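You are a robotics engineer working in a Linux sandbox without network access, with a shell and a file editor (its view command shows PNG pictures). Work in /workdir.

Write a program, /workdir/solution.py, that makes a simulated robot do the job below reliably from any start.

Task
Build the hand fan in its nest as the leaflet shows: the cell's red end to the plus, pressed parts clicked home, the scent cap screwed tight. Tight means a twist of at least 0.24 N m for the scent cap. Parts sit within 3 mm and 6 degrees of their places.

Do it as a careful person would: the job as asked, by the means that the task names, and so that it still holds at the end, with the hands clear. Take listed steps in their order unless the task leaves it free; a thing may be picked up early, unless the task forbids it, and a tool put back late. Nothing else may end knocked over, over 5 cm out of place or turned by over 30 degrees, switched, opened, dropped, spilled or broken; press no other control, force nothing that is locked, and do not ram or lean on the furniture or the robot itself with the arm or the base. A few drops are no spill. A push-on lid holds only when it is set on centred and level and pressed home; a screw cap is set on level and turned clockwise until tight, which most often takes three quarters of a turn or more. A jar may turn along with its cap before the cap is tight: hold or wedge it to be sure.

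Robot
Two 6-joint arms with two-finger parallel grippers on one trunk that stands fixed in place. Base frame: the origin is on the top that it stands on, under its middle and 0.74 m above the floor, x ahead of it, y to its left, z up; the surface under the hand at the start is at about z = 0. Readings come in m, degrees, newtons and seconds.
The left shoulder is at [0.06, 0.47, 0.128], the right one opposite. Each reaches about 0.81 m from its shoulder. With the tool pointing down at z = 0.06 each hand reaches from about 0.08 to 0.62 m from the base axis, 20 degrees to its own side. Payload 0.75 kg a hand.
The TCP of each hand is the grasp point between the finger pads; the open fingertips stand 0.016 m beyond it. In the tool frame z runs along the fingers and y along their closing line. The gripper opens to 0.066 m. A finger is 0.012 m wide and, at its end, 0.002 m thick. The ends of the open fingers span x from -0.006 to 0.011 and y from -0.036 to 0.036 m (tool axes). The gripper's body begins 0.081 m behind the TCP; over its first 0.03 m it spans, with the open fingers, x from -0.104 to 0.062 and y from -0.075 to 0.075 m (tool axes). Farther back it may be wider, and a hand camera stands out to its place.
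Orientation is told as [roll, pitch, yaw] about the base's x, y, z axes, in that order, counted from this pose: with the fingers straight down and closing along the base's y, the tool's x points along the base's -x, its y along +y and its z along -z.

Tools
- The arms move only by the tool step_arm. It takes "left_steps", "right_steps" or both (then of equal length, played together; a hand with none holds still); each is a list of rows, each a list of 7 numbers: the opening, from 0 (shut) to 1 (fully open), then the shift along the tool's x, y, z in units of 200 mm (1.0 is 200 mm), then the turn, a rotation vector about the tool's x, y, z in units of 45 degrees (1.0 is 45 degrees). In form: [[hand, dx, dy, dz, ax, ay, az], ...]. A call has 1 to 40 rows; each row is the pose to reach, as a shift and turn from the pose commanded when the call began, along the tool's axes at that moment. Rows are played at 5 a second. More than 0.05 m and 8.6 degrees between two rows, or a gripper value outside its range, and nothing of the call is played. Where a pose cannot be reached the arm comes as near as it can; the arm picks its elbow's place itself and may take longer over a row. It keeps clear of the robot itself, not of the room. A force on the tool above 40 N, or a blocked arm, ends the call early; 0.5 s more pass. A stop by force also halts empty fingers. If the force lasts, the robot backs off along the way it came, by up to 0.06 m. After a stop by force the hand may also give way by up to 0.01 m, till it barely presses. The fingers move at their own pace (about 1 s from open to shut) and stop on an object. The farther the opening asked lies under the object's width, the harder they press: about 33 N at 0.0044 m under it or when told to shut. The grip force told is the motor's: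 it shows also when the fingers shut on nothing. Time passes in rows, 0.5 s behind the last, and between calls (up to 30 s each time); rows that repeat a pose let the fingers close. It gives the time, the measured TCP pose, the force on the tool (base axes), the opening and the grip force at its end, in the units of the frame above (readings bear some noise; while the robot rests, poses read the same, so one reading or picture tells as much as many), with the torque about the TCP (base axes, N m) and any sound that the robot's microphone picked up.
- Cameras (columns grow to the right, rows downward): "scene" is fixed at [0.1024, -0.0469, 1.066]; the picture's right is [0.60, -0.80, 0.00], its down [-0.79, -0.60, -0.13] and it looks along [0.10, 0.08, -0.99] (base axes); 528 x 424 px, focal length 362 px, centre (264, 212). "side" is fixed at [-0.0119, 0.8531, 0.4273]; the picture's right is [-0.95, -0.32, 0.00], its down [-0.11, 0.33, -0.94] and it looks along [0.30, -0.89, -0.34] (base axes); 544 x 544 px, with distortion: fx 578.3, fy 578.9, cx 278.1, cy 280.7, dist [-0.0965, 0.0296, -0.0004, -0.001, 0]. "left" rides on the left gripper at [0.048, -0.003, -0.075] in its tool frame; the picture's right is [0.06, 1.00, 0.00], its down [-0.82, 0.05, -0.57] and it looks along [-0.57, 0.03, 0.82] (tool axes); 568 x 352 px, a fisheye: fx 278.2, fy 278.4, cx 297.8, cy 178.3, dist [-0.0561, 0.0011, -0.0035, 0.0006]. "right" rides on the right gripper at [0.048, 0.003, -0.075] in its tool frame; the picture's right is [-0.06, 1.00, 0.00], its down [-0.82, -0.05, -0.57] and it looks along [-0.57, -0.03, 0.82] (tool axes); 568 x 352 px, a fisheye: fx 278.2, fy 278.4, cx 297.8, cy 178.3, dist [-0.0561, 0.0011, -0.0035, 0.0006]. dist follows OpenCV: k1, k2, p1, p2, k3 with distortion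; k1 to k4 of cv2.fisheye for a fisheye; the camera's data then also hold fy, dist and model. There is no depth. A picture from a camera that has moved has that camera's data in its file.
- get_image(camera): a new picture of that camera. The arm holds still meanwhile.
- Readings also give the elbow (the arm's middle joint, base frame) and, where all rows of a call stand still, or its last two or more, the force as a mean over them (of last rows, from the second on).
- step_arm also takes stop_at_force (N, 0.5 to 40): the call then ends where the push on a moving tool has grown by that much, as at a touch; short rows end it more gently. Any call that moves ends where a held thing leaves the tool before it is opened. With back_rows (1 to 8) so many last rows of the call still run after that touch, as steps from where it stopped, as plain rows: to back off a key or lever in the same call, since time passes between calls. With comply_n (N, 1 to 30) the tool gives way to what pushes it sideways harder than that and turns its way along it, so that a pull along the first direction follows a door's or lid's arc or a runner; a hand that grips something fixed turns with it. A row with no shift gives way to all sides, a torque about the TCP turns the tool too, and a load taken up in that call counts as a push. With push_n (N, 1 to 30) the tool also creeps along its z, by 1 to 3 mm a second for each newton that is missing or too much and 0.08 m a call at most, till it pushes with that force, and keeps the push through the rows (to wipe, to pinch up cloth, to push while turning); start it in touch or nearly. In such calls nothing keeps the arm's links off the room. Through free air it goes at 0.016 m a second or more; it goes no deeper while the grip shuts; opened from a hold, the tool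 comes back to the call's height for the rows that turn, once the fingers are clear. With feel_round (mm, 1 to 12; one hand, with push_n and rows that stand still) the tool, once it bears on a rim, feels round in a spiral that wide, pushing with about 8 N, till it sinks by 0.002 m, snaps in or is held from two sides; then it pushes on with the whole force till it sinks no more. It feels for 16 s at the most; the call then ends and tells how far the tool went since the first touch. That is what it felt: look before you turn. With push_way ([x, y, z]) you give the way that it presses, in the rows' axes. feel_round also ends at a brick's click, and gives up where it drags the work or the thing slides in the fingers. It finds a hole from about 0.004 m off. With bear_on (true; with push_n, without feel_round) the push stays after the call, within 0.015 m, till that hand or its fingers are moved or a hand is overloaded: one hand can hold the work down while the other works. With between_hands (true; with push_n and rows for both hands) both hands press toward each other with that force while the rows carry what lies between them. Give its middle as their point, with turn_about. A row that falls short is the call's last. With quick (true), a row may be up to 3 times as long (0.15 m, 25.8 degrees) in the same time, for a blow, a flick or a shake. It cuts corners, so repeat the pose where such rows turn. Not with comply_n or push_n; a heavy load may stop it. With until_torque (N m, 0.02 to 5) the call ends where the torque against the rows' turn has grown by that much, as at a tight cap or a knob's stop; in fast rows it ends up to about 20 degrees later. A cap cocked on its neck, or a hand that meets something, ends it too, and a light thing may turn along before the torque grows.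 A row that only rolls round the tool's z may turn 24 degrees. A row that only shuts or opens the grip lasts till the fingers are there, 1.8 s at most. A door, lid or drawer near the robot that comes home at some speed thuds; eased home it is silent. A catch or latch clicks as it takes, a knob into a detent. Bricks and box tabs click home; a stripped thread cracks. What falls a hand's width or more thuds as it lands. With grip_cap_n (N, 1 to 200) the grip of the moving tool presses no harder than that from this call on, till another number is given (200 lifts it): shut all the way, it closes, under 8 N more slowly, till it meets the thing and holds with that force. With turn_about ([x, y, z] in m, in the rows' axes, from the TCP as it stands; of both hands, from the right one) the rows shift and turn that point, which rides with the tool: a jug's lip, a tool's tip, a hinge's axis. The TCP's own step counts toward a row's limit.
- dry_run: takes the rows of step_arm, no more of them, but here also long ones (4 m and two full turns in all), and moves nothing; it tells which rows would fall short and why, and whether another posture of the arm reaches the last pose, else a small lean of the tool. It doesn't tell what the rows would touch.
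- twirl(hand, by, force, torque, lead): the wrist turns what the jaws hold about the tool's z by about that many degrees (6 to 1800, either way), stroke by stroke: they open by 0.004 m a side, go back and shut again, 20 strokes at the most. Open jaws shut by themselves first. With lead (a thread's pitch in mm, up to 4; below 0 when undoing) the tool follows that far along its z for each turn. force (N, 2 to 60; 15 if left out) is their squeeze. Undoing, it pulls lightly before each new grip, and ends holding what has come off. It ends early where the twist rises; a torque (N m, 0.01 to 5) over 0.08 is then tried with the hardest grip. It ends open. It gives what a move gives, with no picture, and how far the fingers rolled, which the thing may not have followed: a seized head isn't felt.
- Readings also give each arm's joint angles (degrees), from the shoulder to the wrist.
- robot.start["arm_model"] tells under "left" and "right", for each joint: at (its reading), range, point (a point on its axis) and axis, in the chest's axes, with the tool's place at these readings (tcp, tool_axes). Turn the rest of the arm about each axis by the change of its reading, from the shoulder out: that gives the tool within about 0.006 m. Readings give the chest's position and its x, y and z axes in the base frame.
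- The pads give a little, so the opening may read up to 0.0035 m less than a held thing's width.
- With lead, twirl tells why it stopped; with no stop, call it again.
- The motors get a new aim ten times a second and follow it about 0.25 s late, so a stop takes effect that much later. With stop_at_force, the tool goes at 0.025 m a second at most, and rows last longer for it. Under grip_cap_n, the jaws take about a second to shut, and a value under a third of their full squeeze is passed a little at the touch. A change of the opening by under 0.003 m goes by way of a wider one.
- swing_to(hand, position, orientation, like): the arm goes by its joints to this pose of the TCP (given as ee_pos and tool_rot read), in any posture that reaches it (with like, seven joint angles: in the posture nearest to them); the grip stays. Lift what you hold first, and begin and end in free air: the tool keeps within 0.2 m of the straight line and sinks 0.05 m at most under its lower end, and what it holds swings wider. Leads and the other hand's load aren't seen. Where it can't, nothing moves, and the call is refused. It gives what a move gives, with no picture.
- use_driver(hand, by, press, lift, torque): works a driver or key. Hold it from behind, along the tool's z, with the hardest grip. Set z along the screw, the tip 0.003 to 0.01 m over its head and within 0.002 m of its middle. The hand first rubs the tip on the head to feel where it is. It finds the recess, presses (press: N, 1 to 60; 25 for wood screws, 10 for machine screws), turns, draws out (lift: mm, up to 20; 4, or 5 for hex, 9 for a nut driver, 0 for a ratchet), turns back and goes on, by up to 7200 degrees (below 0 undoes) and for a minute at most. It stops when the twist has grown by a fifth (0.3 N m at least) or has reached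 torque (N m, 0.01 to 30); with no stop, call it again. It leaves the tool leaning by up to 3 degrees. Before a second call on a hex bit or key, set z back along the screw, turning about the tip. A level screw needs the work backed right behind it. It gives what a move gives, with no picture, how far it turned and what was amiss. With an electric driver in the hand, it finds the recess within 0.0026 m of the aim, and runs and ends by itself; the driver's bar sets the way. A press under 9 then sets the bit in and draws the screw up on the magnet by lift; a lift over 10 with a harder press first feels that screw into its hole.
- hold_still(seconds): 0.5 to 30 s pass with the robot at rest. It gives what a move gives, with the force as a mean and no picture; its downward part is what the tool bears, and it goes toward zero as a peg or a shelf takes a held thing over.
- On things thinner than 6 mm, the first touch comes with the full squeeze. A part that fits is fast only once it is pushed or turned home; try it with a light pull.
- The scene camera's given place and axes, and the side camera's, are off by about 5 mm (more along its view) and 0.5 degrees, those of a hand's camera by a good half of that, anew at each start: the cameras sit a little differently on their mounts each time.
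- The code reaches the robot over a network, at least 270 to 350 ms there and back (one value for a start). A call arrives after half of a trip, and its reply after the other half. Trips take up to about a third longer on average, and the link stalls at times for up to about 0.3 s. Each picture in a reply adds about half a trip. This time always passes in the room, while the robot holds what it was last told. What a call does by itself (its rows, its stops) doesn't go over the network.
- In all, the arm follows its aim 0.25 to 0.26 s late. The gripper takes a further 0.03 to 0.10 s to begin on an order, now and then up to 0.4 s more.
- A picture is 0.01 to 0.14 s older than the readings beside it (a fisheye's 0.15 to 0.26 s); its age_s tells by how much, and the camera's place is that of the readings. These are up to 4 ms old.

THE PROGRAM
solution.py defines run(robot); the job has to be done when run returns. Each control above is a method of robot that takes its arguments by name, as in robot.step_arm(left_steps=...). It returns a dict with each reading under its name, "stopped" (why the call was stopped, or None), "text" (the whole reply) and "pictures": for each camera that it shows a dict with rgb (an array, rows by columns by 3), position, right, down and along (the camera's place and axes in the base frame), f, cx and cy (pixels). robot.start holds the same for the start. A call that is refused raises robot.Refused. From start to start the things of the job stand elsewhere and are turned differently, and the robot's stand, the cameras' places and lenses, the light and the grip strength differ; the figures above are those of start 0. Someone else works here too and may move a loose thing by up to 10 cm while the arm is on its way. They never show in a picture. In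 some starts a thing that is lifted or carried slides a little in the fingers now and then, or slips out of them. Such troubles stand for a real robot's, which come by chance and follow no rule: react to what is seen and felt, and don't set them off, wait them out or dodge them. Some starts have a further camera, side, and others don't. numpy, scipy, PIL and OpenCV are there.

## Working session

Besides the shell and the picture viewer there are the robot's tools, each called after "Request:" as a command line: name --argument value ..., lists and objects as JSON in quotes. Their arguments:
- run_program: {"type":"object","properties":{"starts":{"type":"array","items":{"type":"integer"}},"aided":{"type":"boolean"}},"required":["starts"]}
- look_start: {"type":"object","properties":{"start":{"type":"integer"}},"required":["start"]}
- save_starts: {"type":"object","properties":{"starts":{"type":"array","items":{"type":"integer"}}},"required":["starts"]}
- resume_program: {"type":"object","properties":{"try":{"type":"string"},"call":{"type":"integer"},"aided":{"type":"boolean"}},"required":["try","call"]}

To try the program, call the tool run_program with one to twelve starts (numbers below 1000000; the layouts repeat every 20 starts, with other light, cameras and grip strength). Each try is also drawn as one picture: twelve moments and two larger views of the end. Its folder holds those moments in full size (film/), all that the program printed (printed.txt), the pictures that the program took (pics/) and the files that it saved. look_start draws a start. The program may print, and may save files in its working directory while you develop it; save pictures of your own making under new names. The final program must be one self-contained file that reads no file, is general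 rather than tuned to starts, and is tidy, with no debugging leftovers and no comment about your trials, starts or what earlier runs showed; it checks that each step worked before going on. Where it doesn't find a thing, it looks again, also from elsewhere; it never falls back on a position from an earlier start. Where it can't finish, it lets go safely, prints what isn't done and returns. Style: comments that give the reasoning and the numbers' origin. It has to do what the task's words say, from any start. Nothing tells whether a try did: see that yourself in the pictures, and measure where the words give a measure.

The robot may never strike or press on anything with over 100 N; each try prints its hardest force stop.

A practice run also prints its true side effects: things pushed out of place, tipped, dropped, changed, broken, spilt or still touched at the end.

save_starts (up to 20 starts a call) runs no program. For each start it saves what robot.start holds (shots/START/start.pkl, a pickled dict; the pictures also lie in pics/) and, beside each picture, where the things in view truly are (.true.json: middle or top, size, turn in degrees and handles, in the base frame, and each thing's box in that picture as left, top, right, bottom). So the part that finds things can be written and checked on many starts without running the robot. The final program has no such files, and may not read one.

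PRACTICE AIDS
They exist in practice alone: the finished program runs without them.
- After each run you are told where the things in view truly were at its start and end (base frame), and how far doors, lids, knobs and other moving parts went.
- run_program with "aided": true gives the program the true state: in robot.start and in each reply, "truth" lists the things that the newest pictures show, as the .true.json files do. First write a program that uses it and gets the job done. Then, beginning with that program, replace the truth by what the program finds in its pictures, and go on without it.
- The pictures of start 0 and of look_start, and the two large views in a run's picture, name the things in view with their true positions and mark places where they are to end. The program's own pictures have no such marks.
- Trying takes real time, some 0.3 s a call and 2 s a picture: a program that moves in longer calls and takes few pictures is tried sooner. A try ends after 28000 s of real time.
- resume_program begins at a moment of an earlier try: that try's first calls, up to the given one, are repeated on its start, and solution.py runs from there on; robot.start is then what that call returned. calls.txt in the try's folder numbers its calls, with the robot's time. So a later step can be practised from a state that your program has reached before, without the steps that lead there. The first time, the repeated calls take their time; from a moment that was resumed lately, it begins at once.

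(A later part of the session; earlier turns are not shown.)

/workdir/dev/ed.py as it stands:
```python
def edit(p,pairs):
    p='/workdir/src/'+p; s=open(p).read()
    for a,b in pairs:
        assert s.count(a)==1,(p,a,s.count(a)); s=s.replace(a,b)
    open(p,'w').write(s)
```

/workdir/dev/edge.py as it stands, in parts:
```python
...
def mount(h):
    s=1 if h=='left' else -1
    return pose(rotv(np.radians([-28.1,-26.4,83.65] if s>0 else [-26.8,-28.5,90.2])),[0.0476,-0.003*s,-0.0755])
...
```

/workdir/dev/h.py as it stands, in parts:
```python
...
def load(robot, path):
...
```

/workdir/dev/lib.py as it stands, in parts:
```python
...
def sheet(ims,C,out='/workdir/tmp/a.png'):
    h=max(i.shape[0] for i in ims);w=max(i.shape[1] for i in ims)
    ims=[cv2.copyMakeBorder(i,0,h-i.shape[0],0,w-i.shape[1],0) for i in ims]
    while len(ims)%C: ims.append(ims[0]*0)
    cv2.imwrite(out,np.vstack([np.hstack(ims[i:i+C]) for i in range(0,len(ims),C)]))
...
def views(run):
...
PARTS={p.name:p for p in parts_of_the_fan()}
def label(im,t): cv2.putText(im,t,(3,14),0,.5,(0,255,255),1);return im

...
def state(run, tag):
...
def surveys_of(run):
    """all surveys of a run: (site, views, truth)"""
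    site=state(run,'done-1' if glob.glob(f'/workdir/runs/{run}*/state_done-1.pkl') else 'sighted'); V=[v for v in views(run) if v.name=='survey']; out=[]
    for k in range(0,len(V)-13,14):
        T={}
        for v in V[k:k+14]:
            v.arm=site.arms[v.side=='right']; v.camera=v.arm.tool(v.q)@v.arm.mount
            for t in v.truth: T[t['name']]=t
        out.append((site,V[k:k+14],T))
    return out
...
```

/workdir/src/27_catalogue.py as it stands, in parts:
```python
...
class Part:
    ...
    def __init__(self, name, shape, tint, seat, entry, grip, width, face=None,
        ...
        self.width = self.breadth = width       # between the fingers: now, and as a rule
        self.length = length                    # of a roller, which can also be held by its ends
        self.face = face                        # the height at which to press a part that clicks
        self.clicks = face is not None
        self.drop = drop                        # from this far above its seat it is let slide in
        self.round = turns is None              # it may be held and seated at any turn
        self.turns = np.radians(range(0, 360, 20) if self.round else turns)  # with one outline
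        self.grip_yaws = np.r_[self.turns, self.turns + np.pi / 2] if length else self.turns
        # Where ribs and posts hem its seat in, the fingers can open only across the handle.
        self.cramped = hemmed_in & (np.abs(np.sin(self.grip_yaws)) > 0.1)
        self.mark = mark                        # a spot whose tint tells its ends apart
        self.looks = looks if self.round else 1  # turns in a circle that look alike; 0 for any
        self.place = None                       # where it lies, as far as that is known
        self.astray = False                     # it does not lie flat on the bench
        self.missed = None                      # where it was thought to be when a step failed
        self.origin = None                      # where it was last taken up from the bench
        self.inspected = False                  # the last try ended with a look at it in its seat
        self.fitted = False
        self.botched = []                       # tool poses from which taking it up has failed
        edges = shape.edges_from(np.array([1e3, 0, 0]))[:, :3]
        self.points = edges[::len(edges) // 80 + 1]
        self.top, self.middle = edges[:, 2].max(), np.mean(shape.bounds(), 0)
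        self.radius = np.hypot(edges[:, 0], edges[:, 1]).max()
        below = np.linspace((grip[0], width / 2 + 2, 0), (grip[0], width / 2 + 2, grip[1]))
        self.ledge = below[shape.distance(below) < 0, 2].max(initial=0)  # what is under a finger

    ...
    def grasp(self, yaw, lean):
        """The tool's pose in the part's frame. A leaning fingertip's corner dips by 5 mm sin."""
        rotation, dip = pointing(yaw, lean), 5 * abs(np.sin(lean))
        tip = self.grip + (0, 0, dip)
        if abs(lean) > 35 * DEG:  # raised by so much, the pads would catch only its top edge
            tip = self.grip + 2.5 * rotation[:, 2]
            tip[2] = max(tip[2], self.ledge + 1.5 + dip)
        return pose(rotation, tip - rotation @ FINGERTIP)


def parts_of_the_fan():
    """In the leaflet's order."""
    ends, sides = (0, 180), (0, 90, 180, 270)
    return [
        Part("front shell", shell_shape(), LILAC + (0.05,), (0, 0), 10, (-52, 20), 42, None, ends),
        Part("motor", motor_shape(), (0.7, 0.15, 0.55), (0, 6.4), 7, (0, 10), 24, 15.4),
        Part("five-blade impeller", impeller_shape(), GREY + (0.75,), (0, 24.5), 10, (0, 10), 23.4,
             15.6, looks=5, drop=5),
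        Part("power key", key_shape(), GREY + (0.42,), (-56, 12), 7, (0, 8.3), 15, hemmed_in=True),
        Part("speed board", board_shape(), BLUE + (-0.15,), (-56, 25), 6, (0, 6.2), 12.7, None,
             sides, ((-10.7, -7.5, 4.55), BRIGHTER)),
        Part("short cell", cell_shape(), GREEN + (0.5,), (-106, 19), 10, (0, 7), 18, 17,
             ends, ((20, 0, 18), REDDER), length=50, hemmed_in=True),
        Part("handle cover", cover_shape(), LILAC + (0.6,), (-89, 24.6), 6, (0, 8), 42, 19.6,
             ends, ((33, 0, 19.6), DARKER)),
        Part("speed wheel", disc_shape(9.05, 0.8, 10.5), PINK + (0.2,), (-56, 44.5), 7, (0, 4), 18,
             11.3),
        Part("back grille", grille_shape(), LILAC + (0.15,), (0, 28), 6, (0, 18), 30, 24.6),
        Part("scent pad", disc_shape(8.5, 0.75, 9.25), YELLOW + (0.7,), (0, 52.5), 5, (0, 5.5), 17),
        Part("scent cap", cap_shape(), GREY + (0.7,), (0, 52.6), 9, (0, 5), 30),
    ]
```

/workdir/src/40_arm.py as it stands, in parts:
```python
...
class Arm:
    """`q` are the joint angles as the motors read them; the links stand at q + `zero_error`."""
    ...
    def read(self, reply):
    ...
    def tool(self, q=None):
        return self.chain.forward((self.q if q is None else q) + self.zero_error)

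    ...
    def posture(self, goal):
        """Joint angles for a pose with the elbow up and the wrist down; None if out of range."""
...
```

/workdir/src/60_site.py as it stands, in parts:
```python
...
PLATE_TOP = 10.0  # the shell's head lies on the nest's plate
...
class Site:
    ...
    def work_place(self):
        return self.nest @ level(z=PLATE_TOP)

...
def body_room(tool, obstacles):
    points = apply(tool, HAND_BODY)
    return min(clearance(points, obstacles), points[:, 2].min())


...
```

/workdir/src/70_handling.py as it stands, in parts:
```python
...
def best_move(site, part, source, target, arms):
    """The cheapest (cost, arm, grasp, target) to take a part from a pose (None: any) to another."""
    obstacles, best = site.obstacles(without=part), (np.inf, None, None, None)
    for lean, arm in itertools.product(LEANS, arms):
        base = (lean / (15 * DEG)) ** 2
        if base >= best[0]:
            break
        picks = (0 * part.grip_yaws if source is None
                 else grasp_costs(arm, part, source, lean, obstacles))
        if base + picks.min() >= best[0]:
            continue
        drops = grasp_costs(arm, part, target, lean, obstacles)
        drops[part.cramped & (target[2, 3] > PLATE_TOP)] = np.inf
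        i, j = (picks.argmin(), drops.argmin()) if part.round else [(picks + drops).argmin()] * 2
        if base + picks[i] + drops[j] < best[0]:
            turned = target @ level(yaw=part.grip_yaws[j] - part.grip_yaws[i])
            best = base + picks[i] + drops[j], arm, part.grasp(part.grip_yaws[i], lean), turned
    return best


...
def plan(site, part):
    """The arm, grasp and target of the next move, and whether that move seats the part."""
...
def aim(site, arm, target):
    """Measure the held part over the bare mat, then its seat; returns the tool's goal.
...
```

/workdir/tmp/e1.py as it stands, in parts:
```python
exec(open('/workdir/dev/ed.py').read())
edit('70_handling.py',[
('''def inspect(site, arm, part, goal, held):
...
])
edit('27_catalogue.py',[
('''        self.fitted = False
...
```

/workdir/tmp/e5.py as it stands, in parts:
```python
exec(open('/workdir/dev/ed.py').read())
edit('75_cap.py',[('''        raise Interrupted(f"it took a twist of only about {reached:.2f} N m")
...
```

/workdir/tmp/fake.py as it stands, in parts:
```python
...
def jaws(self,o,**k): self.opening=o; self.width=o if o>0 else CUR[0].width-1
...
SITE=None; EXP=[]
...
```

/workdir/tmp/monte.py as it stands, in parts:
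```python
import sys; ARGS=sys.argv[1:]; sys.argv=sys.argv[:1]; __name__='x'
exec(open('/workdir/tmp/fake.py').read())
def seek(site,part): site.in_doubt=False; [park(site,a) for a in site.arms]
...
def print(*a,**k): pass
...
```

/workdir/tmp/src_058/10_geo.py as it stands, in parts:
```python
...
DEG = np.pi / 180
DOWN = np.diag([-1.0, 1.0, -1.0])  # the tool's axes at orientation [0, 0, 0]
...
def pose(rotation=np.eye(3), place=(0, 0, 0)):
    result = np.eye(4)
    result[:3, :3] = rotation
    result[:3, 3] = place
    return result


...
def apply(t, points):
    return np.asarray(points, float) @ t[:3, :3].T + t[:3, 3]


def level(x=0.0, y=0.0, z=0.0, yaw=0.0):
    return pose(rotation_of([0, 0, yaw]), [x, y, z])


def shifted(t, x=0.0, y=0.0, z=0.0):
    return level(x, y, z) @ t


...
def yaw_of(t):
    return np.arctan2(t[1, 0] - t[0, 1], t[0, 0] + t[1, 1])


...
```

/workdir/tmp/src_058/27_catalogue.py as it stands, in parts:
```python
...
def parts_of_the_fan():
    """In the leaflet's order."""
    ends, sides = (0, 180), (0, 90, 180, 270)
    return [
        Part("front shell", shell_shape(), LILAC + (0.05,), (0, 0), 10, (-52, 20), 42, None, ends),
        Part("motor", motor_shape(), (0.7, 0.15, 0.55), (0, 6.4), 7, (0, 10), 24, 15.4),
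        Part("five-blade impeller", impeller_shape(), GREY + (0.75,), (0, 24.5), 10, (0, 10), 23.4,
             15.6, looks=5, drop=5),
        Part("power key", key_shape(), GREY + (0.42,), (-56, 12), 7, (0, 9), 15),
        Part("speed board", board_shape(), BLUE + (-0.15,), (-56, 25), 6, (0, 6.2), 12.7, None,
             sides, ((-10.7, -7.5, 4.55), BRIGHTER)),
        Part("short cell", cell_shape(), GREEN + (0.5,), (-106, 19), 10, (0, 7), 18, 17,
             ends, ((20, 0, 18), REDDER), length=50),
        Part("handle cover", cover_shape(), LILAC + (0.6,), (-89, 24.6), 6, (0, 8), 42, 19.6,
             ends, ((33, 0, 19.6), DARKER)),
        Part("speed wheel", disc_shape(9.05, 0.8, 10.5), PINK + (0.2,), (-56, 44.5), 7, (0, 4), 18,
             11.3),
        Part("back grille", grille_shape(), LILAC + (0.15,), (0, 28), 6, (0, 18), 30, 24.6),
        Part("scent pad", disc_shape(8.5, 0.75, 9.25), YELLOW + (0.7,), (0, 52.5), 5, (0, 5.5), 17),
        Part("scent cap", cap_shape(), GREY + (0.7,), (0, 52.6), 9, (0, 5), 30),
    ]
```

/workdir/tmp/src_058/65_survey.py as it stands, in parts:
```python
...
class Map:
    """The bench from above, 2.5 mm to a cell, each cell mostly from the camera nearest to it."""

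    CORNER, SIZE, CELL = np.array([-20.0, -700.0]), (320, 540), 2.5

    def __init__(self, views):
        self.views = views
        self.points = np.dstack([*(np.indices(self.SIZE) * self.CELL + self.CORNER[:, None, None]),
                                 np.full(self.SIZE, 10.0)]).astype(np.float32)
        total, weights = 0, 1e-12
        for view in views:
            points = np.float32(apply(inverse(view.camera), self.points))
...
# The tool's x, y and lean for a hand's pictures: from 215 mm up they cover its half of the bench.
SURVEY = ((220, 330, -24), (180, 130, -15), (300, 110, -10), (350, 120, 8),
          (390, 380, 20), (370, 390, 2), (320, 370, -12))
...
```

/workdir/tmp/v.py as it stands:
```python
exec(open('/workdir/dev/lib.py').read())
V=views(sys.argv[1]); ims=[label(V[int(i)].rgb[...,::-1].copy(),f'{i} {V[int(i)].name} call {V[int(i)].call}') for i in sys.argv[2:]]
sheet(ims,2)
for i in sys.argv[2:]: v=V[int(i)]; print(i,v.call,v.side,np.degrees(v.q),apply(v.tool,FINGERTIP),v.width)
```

```bash
cd /workdir; for s in 144 148 153 146; do echo "== $s"; grep -v "merit\|found\|mark" runs/064_start$s/notes.txt | grep -B7 '!!' | cut -c1-150; done; echo; grep -v "merit\|found\|mark" runs/064_start147/notes.txt | sed -n '/## power key/,/checkpoint done3/p' | grep -v "    F " | cut -c1-120 | head -40;  grep -v "merit\|found\|mark" runs/064_start147/notes.txt | sed -n '/## power key/,/checkpoint done3/p' | grep "F 6\|press\|##" | cut -c1-100 | awk 'NR%3==1'
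```

```text
== 144
== checkpoint done3 call 324
  plan inf 0.36946994031649416
## speed board left False lean 10 [230.   0.   0.]
  v59 l speed board sup 0.73 n 298 [ 0.17 -4.53  1.07  0.32 -0.17  2.02]
  v60 l speed board sup 0.72 n 297 [ 0.07  0.   -0.12 -0.1   0.05 -0.26]
  miss [ 0.07 -0.96  1.37] width 18.599999999999998 22.9
      ~ 343 None [-0.32  0.74 -0.36] [ 2.2 -0.7  2.4] [0.   0.02 0.03 0.08 0.03 0.21]
!! fitting the speed board the fingers did not close on it   None
== 148
== checkpoint done1 call 234
  plan 3.5562440552638646 0.1953215323277601
## five-blade impeller right False lean 30 [ 170. -210.    0.]
  v42 r five-blade impeller sup 0.95 n 155 [-0.03 -2.32  2.27 -0.01  0.01 71.76]
  v43 r five-blade impeller sup 0.86 n 150 [-0.6   0.16 -0.28  0.05  0.07 -0.01]
  miss [-0.46 -2.63 -6.5 ] width 0.0 24.7
      ~ 245 None [ 0.44 -0.42 -0.09] [ -4.5 -16.2   0.8] [-0.14  0.01 -0.01  0.12  0.11  0.25]
!! fitting the five-blade impeller the fingers did not close on it   None
--
  miss [-0.9   0.41  0.39] width 29.2 25.1
  stroke after flick 0.24 0.05 [] 
  miss [-0.35 -0.74 -0.32] width 29.0 25.3
  miss [-0.82 -0.15 -0.2 ] width 29.0 25.3
  stroke after flick 0.24 0.05 [] 
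  end 
      ~ 992 0 [ 0.69 -0.97  0.34] [-0.4 -1.1 -4.8] [ 0.05 -0.02 -0.05  0.15  0.16  0.17]
!! tightening the scent cap it took a twist of only about 0.24 N m   None
== 153
      ~ 638 None [ 1.12 -1.2   1.43] [-0.9  2.8  1.9] [ 0.   -0.04  0.35  0.22  0.1  -0.02]
      ~ 639 None [-0.56  1.    2.77] [ 0.8 -2.8 -3.3] [ 0.   -0.04  0.19  0.11 -0.05  0.01]
      ~ 640 None [ 0.64 -0.12 -2.73] [-0.4  3.1  2.9] [ 0.   -0.04  0.02 -0.04 -0.05  0.01]
      ~ 641 None [-0.2  -0.33 -2.84] [ 2.2 -9.  -3.6] [ 0.   -0.04  0.02 -0.04 -0.05  0.01]
      ~ 642 None [-0.2  -0.2  -2.64] [ 1.  -2.7 -3.2] [ 0.   -0.04  0.02 -0.04 -0.05  0.01]
      ~ 643 None [-0.22  0.12 -2.46] [-0.4 -3.2 -4. ] [ 0.   -0.04  0.02 -0.04 -0.05  0.01]
      ~ 644 None [ 0.43 -0.89  0.49] [  3.8 -10.3  -3.1] [ 0.   -0.04 -0.01 -0.02 -0.05  0.01]
!! fitting the scent pad the hand does not get to it   None
== 146
## front shell left False lean 0 [230. 270.   0.]
  v22 l front shell sup 0.95 n 592 [ 2.55 -1.09 -0.24 -0.09  0.36  0.27]
  v23 l front shell sup 0.92 n 588 [ 0.26 -0.07  0.12 -0.    0.    0.01]
  miss [-0.93  1.05  0.69] width 41.0 22.6
  v24 l front shell held sup 0.87 n 451 [ 0.51  0.82  0.43 -0.12 -0.36  0.86]
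   [108] step_arm stopped in row 18 (left hand): the held thing left the tool; the commanded pose is now the measured one ['stopped in row 18 (left ha
      ~ 105 None [ 0.32 -0.1  -4.38] [-0.6  1.1 -5.8] [-0.14  0.03  0.09  0.12  0.06  0.31]
!! fitting the front shell stopped in row 18 (left hand): the held thing left the tool; the commanded pose is now the measured one   None
--
  v42 l front shell sup 0.94 n 588 [-0.31 -1.28 -1.13  0.08  0.22 -2.91]
  v43 l front shell sup 0.91 n 586 [ 0.32  0.06  0.04 -0.06  0.    0.07]
  miss [-0.46  0.34  0.34] width 40.9 22.5
  v44 l front shell held sup 0.85 n 460 [ 0.17  0.33  0.43  0.1  -0.19  0.25]
  v45 l front shell held sup 0.84 n 456 [ 0.02  0.04  0.02  0.13 -0.04 -0.01]
  v46 l front shell held sup 0.28 n 457 [-0.72  0.13 -0.27 -0.03  1.62  0.07]
      ~ 188 None [ 0.23 -0.99  0.89] [ 0.6  1.3 -4.4] [ 0.18  0.   -0.    0.13  0.    0.28]
!! fitting the front shell it has turned in the fingers   None
--
  v70 l work sup 0.96 n 75 [ 0.78 -0.02 -0.23  0.06  0.14  0.05]
  v71 l seated sup 0.90 n 579 [-0.74 -0.82  0.93 -0.16  0.22 -0.29]
== checkpoint done0 call 324
  plan 0.3734645769894751 0.3733952556159737
## motor left True lean 0 [395.48  97.99  19.9 ]
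  v72 l motor sup 0.07 n 87 [25.58 15.05  0.05  0.01  0.01 -0.  ]
      ~ 322 None [1.45 0.69 0.86] [-1.  -0.2 -5.3] [-0.11 -0.02 -0.04  0.14 -0.31  0.26]
!! fitting the motor it is no longer where it was   None

## power key left True lean 0 [347.55  41.3   25.5 ]
  v47 l power key sup 0.87 n 82 [ 1.39  0.38  0.72  0.   -0.11  0.28]
  v48 l power key sup 0.87 n 82 [ 0.33  0.21  0.09  0.08 -0.36 -0.01]
  miss [-0.77  0.07 -0.01] width 13.799999999999999 23.2
  v49 l power key held sup 0.92 n 36 [ 0.1  -0.02  0.05 -0.13 -0.52  0.  ]
  v50 l power key held sup 0.85 n 40 [-0.07  0.09  0.47 -0.01 -0.23  0.  ]
  v51 l power key held sup 0.76 n 38 [ 0.23 -0.01 -0.65 -0.04 -0.26 -0.  ]
  v52 l work sup 0.73 n 317 [ 0.02 -0.64  0.63 -0.03  0.46  0.01]
  peck (0, 0) [-0.03  0.35  8.31]
  peck (0, 0) [-0.63  0.15  8.7 ]
  peck (1, 0) [ 1.36 -0.7  11.03]
  peck (-1, 0) [-0.94  0.23  8.43]
  peck (0, 1) [-0.44  1.42  8.52]
  peck (0, -1) [-0.42 -0.27  9.22]
  v53 l power key held sup 0.78 n 40 [-0.93  0.42 -0.84  0.01  0.09  0.  ]
  v54 l power key held sup 0.76 n 41 [-0.06  0.05  0.17  0.15  0.22  0.  ]
  v55 l work sup 0.68 n 319 [-0.26 -0.28  0.54  0.02  0.36 -0.12]
  peck (0, 0) [-0.78 -0.19  9.86]
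  peck (0, 0) [-0.04  0.15  9.93]
  peck (1.2, 1.2) [0.83 0.68 8.76]
  peck (-1.2, -1.2) [-0.79 -1.07  9.35]
  peck (-1.2, 1.2) [-1.68  1.75  9.6 ]
  peck (1.2, -1.2) [ 0.95 -1.33 10.36]
  v56 l power key held sup 0.66 n 41 [-0.17  0.08  0.35  0.06  0.09  0.  ]
  v57 l power key held sup 0.49 n 41 [0.01 0.07 0.09 0.07 0.17 0.  ]
  v58 l work sup 0.66 n 319 [-0.56  0.49  0.7  -0.04  0.38  0.25]
  peck (0, 0) [-0.14  0.32  9.11]
  peck (0, 0) [-0.1   0.11  8.91]
  peck (2, 0) [ 1.16 -0.32  9.54]
  peck (-2, 0) [-2.42  0.1   9.2 ]
  peck (0, 2) [-0.49  1.98  9.7 ]
  peck (0, -2) [ 0.13 -2.06  9.13]
      ~ 521 0 [-1.08  1.86 -3.43] [ 0.3 -1.5 -4.7] [-0.06  0.09 -0.    0.2   0.25 -0.11]
!! fitting the power key it does not go into its seat   None
  down 0.6756042477587894
  plan 2.3086498538909304 2.308648471498203
## power key left True lean 0 [347.55  41.3   25.5 ]
  v73 l power key sup 0.89 n 82 [-1.04  0.36  0.07 -0.19 -0.28  0.03]
  v74 l power key sup 0.94 n 82 [ 0.22 -0.    0.33  0.1  -0.37 -0.15]
  miss [-1.28  0.26  0.58] width 14.0 22.7
## power key left True lean 0 [347.55  41.3   25.5 ]
    F 6 [ 1.37 -0.39  7.24] [ 1.5 -1.9 14.5] []
    F 6 [-0.07 -1.22  5.54] [ 2.5 -1.2 14.8] []
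    F 6 [1.15 0.13 6.19] [-5.1  6.9 11.7] []
    F 6 [ 0.65 -0.45  6.15] [-4.8  7.4 12.2] []
    F 6 [ 3.1  -0.47  6.93] [-3.5  6.7 10.1] []
    F 6 [-0.41 -1.92  5.03] [-3.9  7.5 12.1] []
    F 6 [-1.24 -0.07  5.16] [ 1.7 -4.5  4.2] []
    F 6 [0.27 0.74 7.44] [ 3.3 -3.4 16. ] []
    F 6 [0.54 0.11 8.53] [-0.2  3.3 13.1] []
    F 6 [-1.07  0.92  6.03] [-1.6  3.7 13.7] []
    F 6 [-0.41 -1.01  5.31] [-4.9  6.  12.5] []
    F 6 [-0.16  1.29  6.31] [-1.1  0.1 14.1] []
    press 4 [-0.07 -0.39  3.26] [-0.6  2.8 11.3] []
```

```bash
cd /workdir; ls runs/064_start151/film | tr '\n' ' '; grep -v "merit\|found\|mark" runs/064_start151/notes.txt | grep -B5 '!!' | head -30 | cut -c1-150;  sed -n '/## tighten/,$p' runs/064_start148/notes.txt | grep -v miss | cut -c1-100
```

```text
00_0s.png 01_47s.png 02_92s.png 03_143s.png 04_221s.png 05_345s.png 06_532s.png 07_699s.png 08_865s.png 09_1015s.png 10_1264s.png 11_1514s.png   v42 l power key sup 0.89 n 81 [ 2.15  0.23  0.03 -0.2  -0.36 -0.04]
  v43 l power key sup 0.89 n 80 [-0.   -0.4  -0.85 -0.25 -0.32  0.14]
  miss [ 0.27 -0.42  0.34] width 13.700000000000001 24.3
  v44 l power key held sup 0.80 n 35 [ 0.09  0.07  0.12 -0.18 -0.03  0.  ]
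      ~ 218 None [-0.42  0.58 -0.64] [ 0.1  0.  -4.1] [ 0.03  0.03 -0.21  0.17  0.07  0.09]
!! fitting the power key there is no free way for the hand   None
--
== checkpoint done6 call 435
  plan 0.45004338881151634 0.0016058079004228072
## speed wheel right True lean 10 [243.22 -62.85  58.  ]
  v87 r speed wheel sup 0.03 n 62 [-4.76 21.19  0.02 -0.   -0.    0.  ]
      ~ 435 0 [0.11 0.88 0.87] [-0.3  0.6 -4.1] [-0.14 -0.04 -0.05  0.2  -0.15  0.15]
!! fitting the speed wheel it is no longer where it was   None
  closer [83.2  23.28  5.25] sup 0.51 [ 30.53 -27.42  49.  ] tilt 78 
      ~ 441 0 [ 0.52 -0.04 -1.57] [ 1.2  1.5 -5.1] [-0.06 -0.03 -0.02  0.2  -0.19  0.15]
!! fitting the speed wheel it is not to be seen   None
  closer [83.2  23.28  5.25] sup 0.48 [33.48 -2.36 51.47] tilt 98 
      ~ 441 0 [ 0.52 -0.04 -1.57] [ 1.2  1.5 -5.1] [-0.06 -0.03 -0.02  0.2  -0.19  0.15]
!! fitting the speed wheel it is not to be seen   None
  closer [83.2  23.28  5.25] sup 0.44 [ 29.51 -14.52  49.14] tilt 111 
      ~ 441 0 [ 0.52 -0.04 -1.57] [ 1.2  1.5 -5.1] [-0.06 -0.03 -0.02  0.2  -0.19  0.15]
!! fitting the speed wheel it is not to be seen   None
  closer [83.2  23.28  5.25] sup 0.57 [ 30.66 -27.21  47.83] tilt 78 
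      ~ 441 0 [ 0.52 -0.04 -1.57] [ 1.2  1.5 -5.1] [-0.06 -0.03 -0.02  0.2  -0.19  0.15]
!! fitting the speed wheel it is not to be seen   None
  closer [83.2  23.28  5.25] sup 0.48 [34.04 -2.09 51.76] tilt 99 
      ~ 441 0 [ 0.52 -0.04 -1.57] [ 1.2  1.5 -5.1] [-0.06 -0.03 -0.02  0.2  -0.19  0.15]
!! fitting the speed wheel it is not to be seen   None
  closer [83.2  23.28  5.25] sup 0.51 [ 32.04 -21.98  48.41] tilt 78 
      ~ 441 0 [ 0.52 -0.04 -1.57] [ 1.2  1.5 -5.1] [-0.06 -0.03 -0.02  0.2  -0.19  0.15]
## tighten right [270. -90.]
  v136 r work sup 0.63 n 794 [-0.47  0.27  1.51  0.21 -0.2  -0.59]
  v137 l work sup 0.64 n 467 [-1.48 -0.86  0.98 -0.14  0.06 -0.42]
  helper [-0.05 -0.51  0.49] [ 1.7 -2.2 15.4]
  stroke 0.24 0.05 [] 
  stroke after flick 0.24 0.05 [] 
  stroke after flick 0.24 0.05 [] 
  stroke after flick 0.24 0.05 [] 
  end 
      ~ 992 0 [ 0.69 -0.97  0.34] [-0.4 -1.1 -4.8] [ 0.05 -0.02 -0.05  0.15  0.16  0.17]
!! tightening the scent cap it took a twist of only about 0.24 N m   None
## tighten right [270. -90.]
  v138 r work sup 0.64 n 770 [-1.05  1.02  1.7   0.06 -0.17  0.21]
  v139 l work sup 0.61 n 474 [-2.13  0.31  1.05 -0.12  0.12 -0.18]
  helper [ 0.5  -1.04  0.26] [-5.3  6.3 24.6]
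  stroke 0.23 0.05 [] 
  stroke after flick 0.25 0.05 [] 
  stroke after flick 0.26 0.05 [] 
  stroke after flick 0.26 0.05 [] 
  end 
== checkpoint done11 call 1116
cpu 61.548035742
```

```bash
cd /workdir; python3 - <<'EOF'
import glob,re,numpy as np
S={}
for f in sorted(glob.glob('runs/0[56]*/notes.txt')):
    t=open(f).read()
    for m in re.finditer(r'## power key (\w+) True lean (\d+).*?(?=\n##|\n==|\n!!)',t,re.S):
        b=m.group(0); p=re.findall(r'press \d+ \[(.*?)\]',b)
        if 'peck' in b: S.setdefault((f[5:8]>='061',m.group(2)),[]).append('%d:%s'%(b.count('peck'),p[-1].split()[2][:4] if p else '-'))
for k in sorted(S): print(k,' '.join(S[k]))
EOF
python3 - <<'EOF'
exec(open('/workdir/dev/lib.py').read())
V=views('064_start151'); I=[i for i,v in enumerate(V) if v.name.startswith('close')][:3]
im=cv2.imread('/workdir/runs/064_start151/film/11_1514s.png'); print(im.shape)
sheet([cv2.resize(im,(int(im.shape[1]*352/im.shape[0]),352))]+[label(V[i].rgb[...,::-1].copy(),str(i)) for i in I+[89,96]],2)
EOF
```

```text
(False, '0') 1:2.67
(False, '10') 1:-0.8 1:-1.1 1:-0.0 1:2.57 1:0.54 1:-0.4 1:-0.3 1:1.11 1:0.73 1:-0.8 1:-0.1 1:-0.6 1:-1.5 1:-0.0 1:-0.5 1:3.19 1:-0.2 1:2.93 1:-0.5 1:-0.7 1:1.13 1:0.19 1:0.15 1:0.71 1:0.48 1:- 1:2.36 1:2.8 1:3.54 1:-1.0 1:-1.1 1:1.1 1:0.1 1:1.93 1:0.33 1:0.05 1:-1.3 1:1.62 1:-0.8 1:0.78
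(True, '0') 1:3.58 1:3.8 1:1.41 18:- 18:- 1:3.26 1:3.84 2:3.79 1:3.3 1:3.48
(True, '10') 1:-0.9 1:0.33 1:0.65 1:0.85 1:-1.0
(400, 640, 3)
```

View /workdir/tmp/a.png

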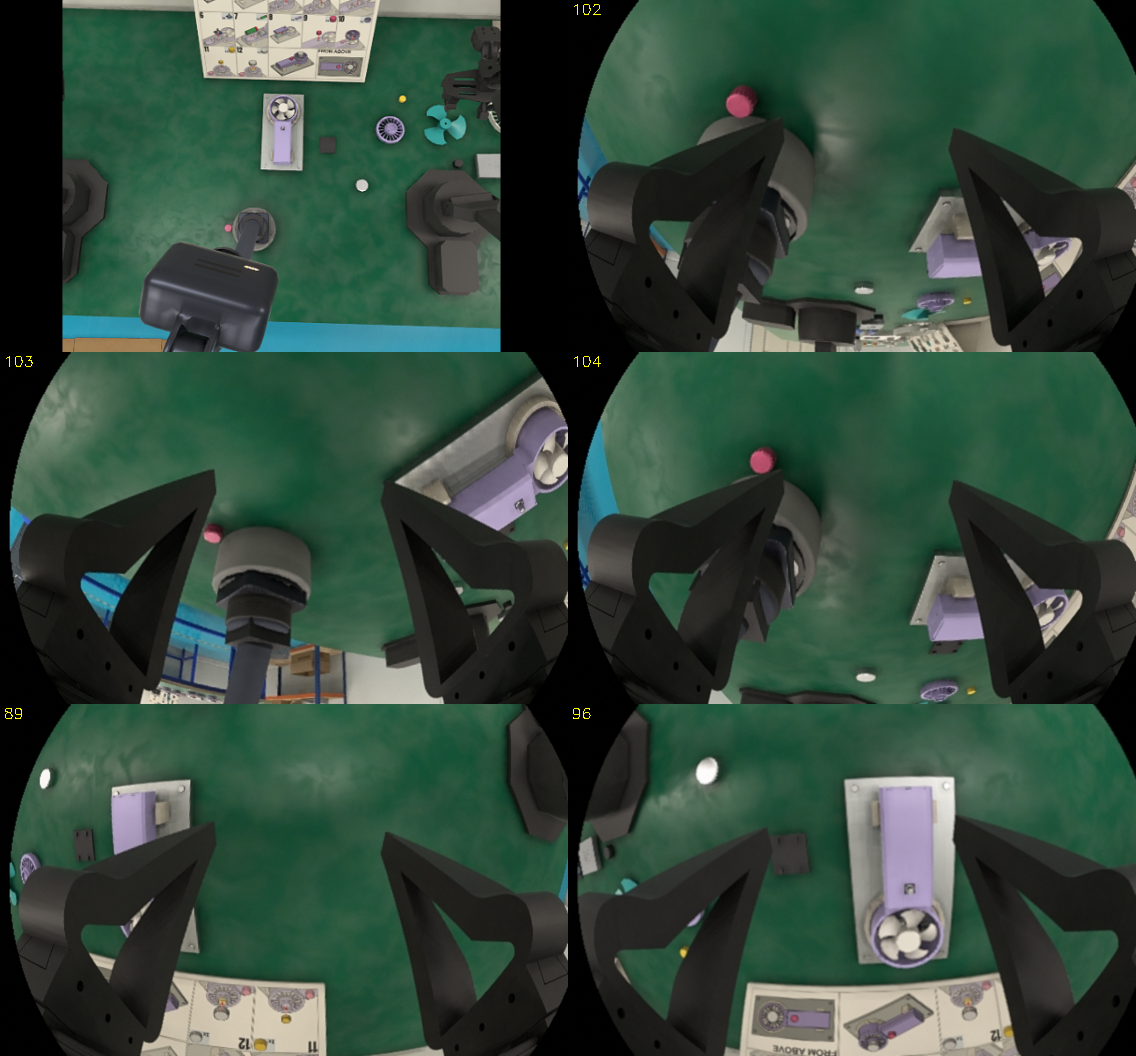

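```bash
cd /workdir; python3 - <<'EOF'
exec(open('/workdir/dev/ed.py').read())
edit('27_catalogue.py',[
("""        # Where ribs and posts hem its seat in, the fingers can open only across the handle.
        self.cramped = hemmed_in & (np.abs(np.sin(self.grip_yaws)) > 0.1)
""","""        self.hemmed_in = hemmed_in              # its seat lies between a rib and two posts
"""),
("length=50, hemmed_in=True),","length=50),"),
("if abs(lean) > 35 * DEG:  #","if abs(lean) > 25 * DEG:  #"),
("tip[2] = max(tip[2], self.ledge + 1.5 + dip)","tip[2] = max(tip[2], min(self.ledge + 2, self.grip[2]) + dip)"),
])
edit('70_handling.py',[
("""        drops[part.cramped & (target[2, 3] > PLATE_TOP)] = np.inf
""","""        if part.hemmed_in and target[2, 3] > PLATE_TOP:
            # The fingers have room only if they close across the handle and lean off the posts.
            drops[np.sign(lean) * np.cos(part.grip_yaws) < 0.99] = np.inf
""")])
edit('65_survey.py',[
("np.array([-20.0, -700.0]), (320, 540)","np.array([-80.0, -700.0]), (344, 540)"),
("SURVEY = ((220, 330, -24), (180, 130, -15), (300, 110, -10), (350, 120, 8),","SURVEY = ((220, 330, -24), (90, 190, -20), (180, 130, -15), (300, 110, -10), (350, 120, 8),")])
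EOF
sed -i 's/len(V)-13,14/len(V)-15,16/; s/k+14/k+16/g' dev/lib.py; python3 -c "
exec(open('/workdir/dev/lib.py').read())
print([(p.name,round(p.ledge,1)) for p in PARTS.values()])"; cat tmp/fake.py; grep -n "## power key" runs/064_start151/notes.txt
```

```text
[('front shell', np.float64(0.0)), ('motor', np.float64(0.0)), ('five-blade impeller', np.float64(9.2)), ('power key', np.float64(0.0)), ('speed board', np.float64(1.6)), ('short cell', np.float64(0.0)), ('handle cover', np.float64(0.0)), ('speed wheel', np.float64(0.0)), ('back grille', np.float64(15.8)), ('scent pad', np.float64(0.0)), ('scent cap', np.float64(0.0))]
# kinematic dry run of the planner over the saved layouts
exec(open('/workdir/dev/lib.py').read())
import types
VERB='-v' in sys.argv
LINES=[]
def log(*a):
    if VERB: print(*a)
    LINES.append(a)
def checkpoint(*a,**k): pass
def truth(*a): return ''
def trace(*a): pass
def watch(*a): pass
def follow(self,path,force=None,**o):
    for q in path:
        if force is None and self.load is not None and len(path)>3:
            P=apply(self.tool(q)@self.load[1],self.load[0].points); w=np.linalg.norm(apply(self.tool(q)@self.load[1],(0,0,0))[:2]-apply(SITE.work_place()@self.load[0].seat,(0,0,0))[:2])
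            P[:,2]=5; EXP.append((self.load[0].name,clearance(P,SITE.obstacles()),w))
        if force is None and SITE is not None:
            c=clearance(apply(self.tool(q),HAND_BODY),SITE.fixtures[-2:]); self.least=min(getattr(self,'least',99),c)
    self.q=np.array(path[-1]); self.calls=getattr(self,'calls',0)+1
Arm.follow=follow
def jaws(self,o,**k): self.opening=o; self.width=o if o>0 else CUR[0].width-1
Arm.jaws=jaws; Arm.rest=lambda s:None
def swing(self,q): self.q=q; self.in_step=True
Arm.swing=swing
CUR=[None]
def look(arm): return None
def measure(*a,**k): part=[x for x in a if isinstance(x,Part)][0]; CUR[0]=part; return part.place
def check_load(*a,**k): return True
def see_work(site,*a,**k): return site.work_place()
def engage(arm,goal,*a): arm.slide(goal); arm.clicks.append('snap'); return 2
def press(*a): return True
def inspect(site,arm,part,goal,held): return goal@held
Arm.bear_down=lambda s,g,*a: s.slide(g,0) or 0
def held_as_seen(*a): return None,0
def twist_on(arm,count=1): return 0. if count>1 or arm.opening else .4
SITE=None; EXP=[]
if '-old' in sys.argv: bare_way=lambda *a: []
def layout(s):
    T={}
    for f in glob.glob(f'/workdir/shots/{s}/pics/*.true.json'):
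        d=json.load(open(f)); d=d['things'] if isinstance(d,dict) else d
        for t in d: T[t['name']]=t
    r=types.SimpleNamespace(start=pickle.load(open(f'/workdir/shots/{s}/start.pkl','rb'))); site=Site(r)
    lx,ly=np.array(T['hand fan leaflet']['centre'][:2])*1000
    ring=(round((lx-180)/50)*50,round((ly+10)/50)*50-10); site.nest=level(*ring)
    for p in site.parts: p.place=true_place(T[p.name])
    for n,t in T.items():
        if n not in PARTS and 'leaflet' not in n:
            a,b,h=np.array(t['size'])*1000; site.fixtures.append((Shape().box(-a/2,a/2,-b/2,b/2,0,30),level(*np.array(t['centre'][:2])*1000,0,t['yaw']*DEG)))
    site.fixtures+=[(leaflet_shape(),level(lx,ly,0,(T['hand fan leaflet']['yaw']+90)*DEG)@level(-102)),(Shape().box(ring[0]+272,ring[0]+500,-900,900,0,900),np.eye(4))]
    for a in site.arms: a.q=a.posture(parking_place(a)); a.mount=pose(np.eye(3),(48,0,-75)); a.in_step=True
    return site
def take_stock(*a): raise SystemError('lost')
def survey(*a): pass
if __name__=='__main__':
  for s in [int(a) for a in sys.argv[1:] if a[0]!='-'] or range(20):
    SITE=site=layout(s); LINES.clear(); t=time.time()
    try:
        for part in site.parts: persist(site,part.name,partial(advance,part=part),4)
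        tighten(site); res='ok'
    except (Interrupted,SystemError) as e: res='FAIL %s'%e
    moves=[l for l in LINES if l[0]=='##']
    print(s,site.nest[:2,3],res,' '.join('%s%s%s%d'%(l[1].split()[-1][:3],'' if l[3] else '~',l[2][0].upper(),l[5]) for l in moves),[l[1:] for l in LINES if l[0]=='## tighten'],'room',[round(getattr(a,'least',99)) for a in site.arms],'%.0fs'%(time.time()-t),flush=True)
  E=np.array([e[1:] for e in EXP if e[0]!='front shell' and e[2]>40]); print('rows',len(E),'over',(E[:,0]<3).mean(),'near',(E[:,0]<10).mean())
98:## power key left True lean 10 [243.22 -62.85  25.5 ]
129:## power key left True lean 10 [243.22 -62.85  25.5 ]
```

```bash
cd /workdir; python3 - <<'EOF'
exec(open('/workdir/dev/ed.py').read())
edit('27_catalogue.py',[
("""        below = np.linspace((grip[0], width / 2 + 2, 0), (grip[0], width / 2 + 2, grip[1]))
""","""        below = np.linspace((4, width / 2 + 2.5, 0), (4, width / 2 + 2.5, grip[1]))
        below = np.vstack([apply(level(grip[0], yaw=yaw), below) for yaw in self.turns])
""".replace("((4,","((-4,").replace(", (4,",", (-4,"))])
s=open('/workdir/tmp/fake.py').read().replace("Arm.jaws=jaws;","Arm.jaws=jaws; Arm.shut=lambda s,f: jaws(s,0);"); open('/workdir/tmp/fake.py','w').write(s)
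EOF
python3 -c "
exec(open('/workdir/dev/lib.py').read())
print([(p.name,round(float(p.ledge),1)) for p in PARTS.values()])"
cat > tmp/r1.py <<'EOF'
__name__='x'
exec(open('/workdir/tmp/fake.py').read())
import traceback
V=views('064_start151'); SITE=site=state('064_start151','done2'); key=site.parts[3]
arm,grasp,target,final=plan(site,key); print(arm.side,yaw_of(target@grasp@pose(DOWN))/DEG,(target@grasp)[:3,2],np.degrees(arm.posture(target@grasp)))
v=V[44]; arm=site.arms[0]; arm.q=v.q.copy(); arm.load=key,v.load[1]; key.place=None; arm.width=14; print(np.degrees(v.q))
_r=route
def route(arm,goal,obs):
    print('route',goal[:3,3],goal[:3,2],np.degrees(arm.posture(goal)),body_room(goal,obs),[np.degrees(q) if (q:=arm.posture(shifted(goal,z=z))) is not None else None for z in (20,40,60)])
    return _r(arm,goal,obs)
target = target @ level(yaw=yaw_of(grasp @ arm.load[1]))
try: aim(site,arm,target)
except Interrupted as e: print(e)
EOF
python3 tmp/r1.py
```

```text
[('front shell', 0.0), ('motor', 0.0), ('five-blade impeller', 9.2), ('power key', 0.0), ('speed board', 4.4), ('short cell', 0.0), ('handle cover', 0.0), ('speed wheel', 0.0), ('back grille', 15.8), ('scent pad', 0.0), ('scent cap', 0.0)]
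left 179.921517934094 [ 0.17 -0.   -0.98] [  76.49   45.88   53.59  -14.23   77.96 -101.76]
[ 48.    16.09 107.49  -3.41  65.93   7.38]
route [237.15   9.68  62.92] [ 0.18 -0.   -0.98] [  74.25   29.77   79.83  -14.77   67.53 -102.09] 40.0 [array([  74.25,   28.52,   77.92,  -14.56,   70.63, -102.69]), array([  74.25,   27.47,   75.71,  -14.38,   73.84, -103.3 ]), array([  74.25,   26.64,   73.18,  -14.23,   77.15, -103.9 ])]
route [237.15 -62.82  62.92] [ 0.18 -0.   -0.98] [  76.48   45.29   52.15  -14.25   79.87 -102.11] 40.0 [array([  76.48,   44.71,   49.4 ,  -14.16,   83.16, -102.69]), array([  76.48,   44.46,   46.03,  -14.11,   86.73, -103.31]), array([  76.48,   44.64,   41.87,  -14.1 ,   90.64, -103.98])]
```

```bash
cd /workdir; cat > tmp/r2.py <<'EOF'
__name__='x'
exec(open('/workdir/tmp/fake.py').read())
V=views('064_start151'); SITE=site=state('064_start151','done2'); key=site.parts[3]
v=V[44]; arm=site.arms[0]; arm.load=key,v.load[1]; key.place=None; arm.width=14; print(np.degrees(v.q),v.tool[:3,2],v.tool[:3,0])
for i in range(58,70): print(i,V[i].name,round(yaw_of(V[i].tool@pose(DOWN))/DEG),V[i].tool[:3,2],V[i].tool[:3,3],np.degrees(V[i].q))
_r=route
def route(arm,goal,obs):
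    print('route',goal[:3,3],goal[:3,2],np.degrees(arm.posture(goal)),body_room(goal,obs))
    return _r(arm,goal,obs)
for yaw in (0,180):
    arm.q=v.q.copy(); seat=site.work_place()@shifted(key.seat,z=3.5)
    target=seat@level(yaw=yaw*DEG+yaw_of(pose(DOWN)@arm.load[1]))
    try: aim(site,arm,target)
    except Interrupted as e: print(e)
EOF
python3 tmp/r2.py; sed -n 95,108p runs/064_start151/notes.txt | cut -c1-150; sed -n 215,226p runs/064_start151/calls.txt
```

```text
[ 48.    16.09 107.49  -3.41  65.93   7.38] [-0.12  0.11 -0.99] [-0.75  0.64  0.17]
58 survey 0 [-0.21 -0.   -0.98] [ 290.81 -415.94  213.33] [ 11.53 -14.34 108.92   1.39  97.55  13.19]
59 power key -40 [-0.13  0.11 -0.98] [301.25 210.1   61.28] [ 47.93  14.02 105.45  -3.15  70.52   7.62]
60 power key -40 [-0.13  0.11 -0.99] [303.25 208.86  32.25] [ 47.96  17.16 107.13  -3.35  65.52   7.6 ]
61 power key held -40 [-0.13  0.1  -0.99] [301.33 209.62  38.91] [ 47.87  15.92 107.49  -2.91  65.99   7.51]
62 power key held -180 [ 0.18 -0.   -0.98] [238.05  40.37  62.92] [  73.09   24.45   88.76  -15.27   63.7  -101.88]
63 power key held 180 [ 0.17  0.   -0.99] [237.07 -62.92  61.65] [  76.38   45.74   51.52  -13.94   80.43 -102.6 ]
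64 work 180 [ 0.17  0.   -0.99] [237.07 -62.92  61.65] [  76.38   45.74   51.52  -13.94   80.43 -102.6 ]
65 work 179 [ 0.17 -0.   -0.99] [236.73 -63.21  76.51] [  76.44   45.03   50.    -13.91   82.33 -103.19]
66 seated 179 [ 0.17 -0.   -0.99] [236.73 -63.21  76.51] [  76.44   45.03   50.    -13.91   82.33 -103.19]
67 speed board 27 [ 0.15  0.07 -0.99] [85.87 94.99 59.07] [90.82 45.8  52.27 -9.9  78.46 66.23]
68 speed board 27 [ 0.15  0.08 -0.99] [ 93.49 100.68  50.86] [89.97 47.12 51.42 -9.7  77.24 65.63]
69 speed board held 27 [ 0.15  0.08 -0.98] [93.5  99.64 43.05] [90.01 46.96 53.25 -9.92 75.35 65.87]
route [249.29   9.63  62.92] [-0.18  0.   -0.98] [65.43 35.93 69.13  4.92 79.5  63.3 ] 40.0
route [249.29 -62.87  62.92] [-0.18  0.   -0.98] [68.58 54.83 34.11  5.04 94.91 68.98] 40.0
there is no free way for the hand
route [237.15   9.68  62.92] [ 0.18 -0.   -0.98] [  74.25   29.77   79.83  -14.77   67.53 -102.09] 40.0
route [237.15 -62.82  62.92] [ 0.18 -0.   -0.98] [  76.48   45.29   52.16  -14.25   79.87 -102.11] 40.0
    F 4 [-0.48  1.3   1.55] [0.2 0.8 5.1] ['snap']
== checkpoint done2 call 207
  plan 3.38617141035629 2.3265352626002924
## power key left True lean 10 [243.22 -62.85  25.5 ]
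  v42 l power key sup 0.89 n 81 [ 2.15  0.23  0.03 -0.2  -0.36 -0.04]
  v43 l power key sup 0.89 n 80 [-0.   -0.4  -0.85 -0.25 -0.32  0.14]
  miss [ 0.27 -0.42  0.34] width 13.700000000000001 24.3
  v44 l power key held sup 0.80 n 35 [ 0.09  0.07  0.12 -0.18 -0.03  0.  ]
      ~ 218 None [-0.42  0.58 -0.64] [ 0.1  0.  -4.1] [ 0.03  0.03 -0.21  0.17  0.07  0.09]
!! fitting the power key there is no free way for the hand   None
  down -1.1952343160759025
      power key merit 0.81 [295.56 213.34] [0.89 0.83]
   found power key (array([297.69, 213.35]), 0)
      mark speed board [-0.09 -0.07  0.73 -0.08]
215 286.4 s step_arm
216 287.4 s step_arm
217 289.3 s step_arm
218 290.6 s step_arm
219 291.6 s step_arm
220 291.9 s get_image
221 295.6 s step_arm
222 297.0 s step_arm
223 298.9 s step_arm
224 300.0 s step_arm
225 301.0 s step_arm
226 302.1 s step_arm
```

```bash
cd /workdir; cat > tmp/r3.py <<'EOF'
__name__='x'
exec(open('/workdir/tmp/fake.py').read())
VERB=True
V=views('064_start151'); SITE=site=state('064_start151','done2'); key=site.parts[3]
arm,grasp,target,final=plan(site,key)
v=V[44]; key.place=None; arm.width=14
_c=crossing
def crossing(arm,q,goal,q_goal,corners=()):
    r=_c(arm,q,goal,q_goal,corners)
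    if r is None: print('  none',np.degrees(q),np.degrees(q_goal))
    return r
_r=route
def route(arm,goal,obs):
    print('route',goal[:3,3],goal[:3,2],np.degrees(arm.posture(goal)),body_room(goal,obs))
    return _r(arm,goal,obs)
arm.q=v.q.copy(); arm.load=key,arm.mount@v.place
print(yaw_of(grasp@arm.load[1])/DEG)
t = target @ level(yaw=yaw_of(grasp @ arm.load[1]))
try: aim(site,arm,t)
except Interrupted as e: print(e)
EOF
python3 tmp/r3.py | head -20; grep -n "def lying" -A3 runs/064_start151/solution.py | head -3; grep -c . runs/064_start151/notes.txt; grep -n "\[2[12][0-9]\]" runs/064_start151/notes.txt; python3 tmp/v.py 064_start151 43 44 45
```

```text
  plan 3.38617141035629 2.546323553897403
0.21340866355811974
route [237.11   9.84  62.78] [ 0.18 -0.   -0.98] [  74.29   29.66   80.07  -14.9    67.27 -101.96] 40.0
route [237.11 -62.66  62.78] [ 0.18 -0.   -0.98] [  76.51   45.11   52.53  -14.36   79.54 -102.  ] 40.0
413:    def lying(self, place):
414-        """The pose in the same attitude on the bench, with its middle over the origin."""
415-        x, y, _ = apply(place, self.middle)
320
43 214 left [ 48.03  16.63 107.57  -3.25  65.     7.34] [297.77 212.5   18.49] 31.0
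44 220 left [ 48.    16.09 107.49  -3.41  65.93   7.38] [297.   214.41  22.66] 13.700000000000001
45 248 left [ 26.04 -23.12 118.97   5.54 106.05  26.8 ] [180.6  374.25 200.9 ] 66.0
```

```bash
cd /workdir; sed -i 's/^VERB=True/VERB=True; Map.CORNER=np.array([-20.,-700]); Map.SIZE=(320,540)/' tmp/r3.py; cat >> tmp/r3.py <<'EOF'
c=[s for s,p in site.fixtures if isinstance(s,Clutter)][0]
cv2.imwrite('/workdir/tmp/a.png',np.uint8(np.clip(c.gap*6,0,255))[::-1,::-1])
EOF
python3 tmp/r3.py | head -8
```

```text
  plan 3.38617141035629 2.546323553897403
0.21340866355811974
route [157.11   9.84 112.78] [ 0.18 -0.   -0.98] [ 83.78  23.47  80.27 -14.85  74.81 -93.68] -3.294401021202674
there is no free way for the hand
```

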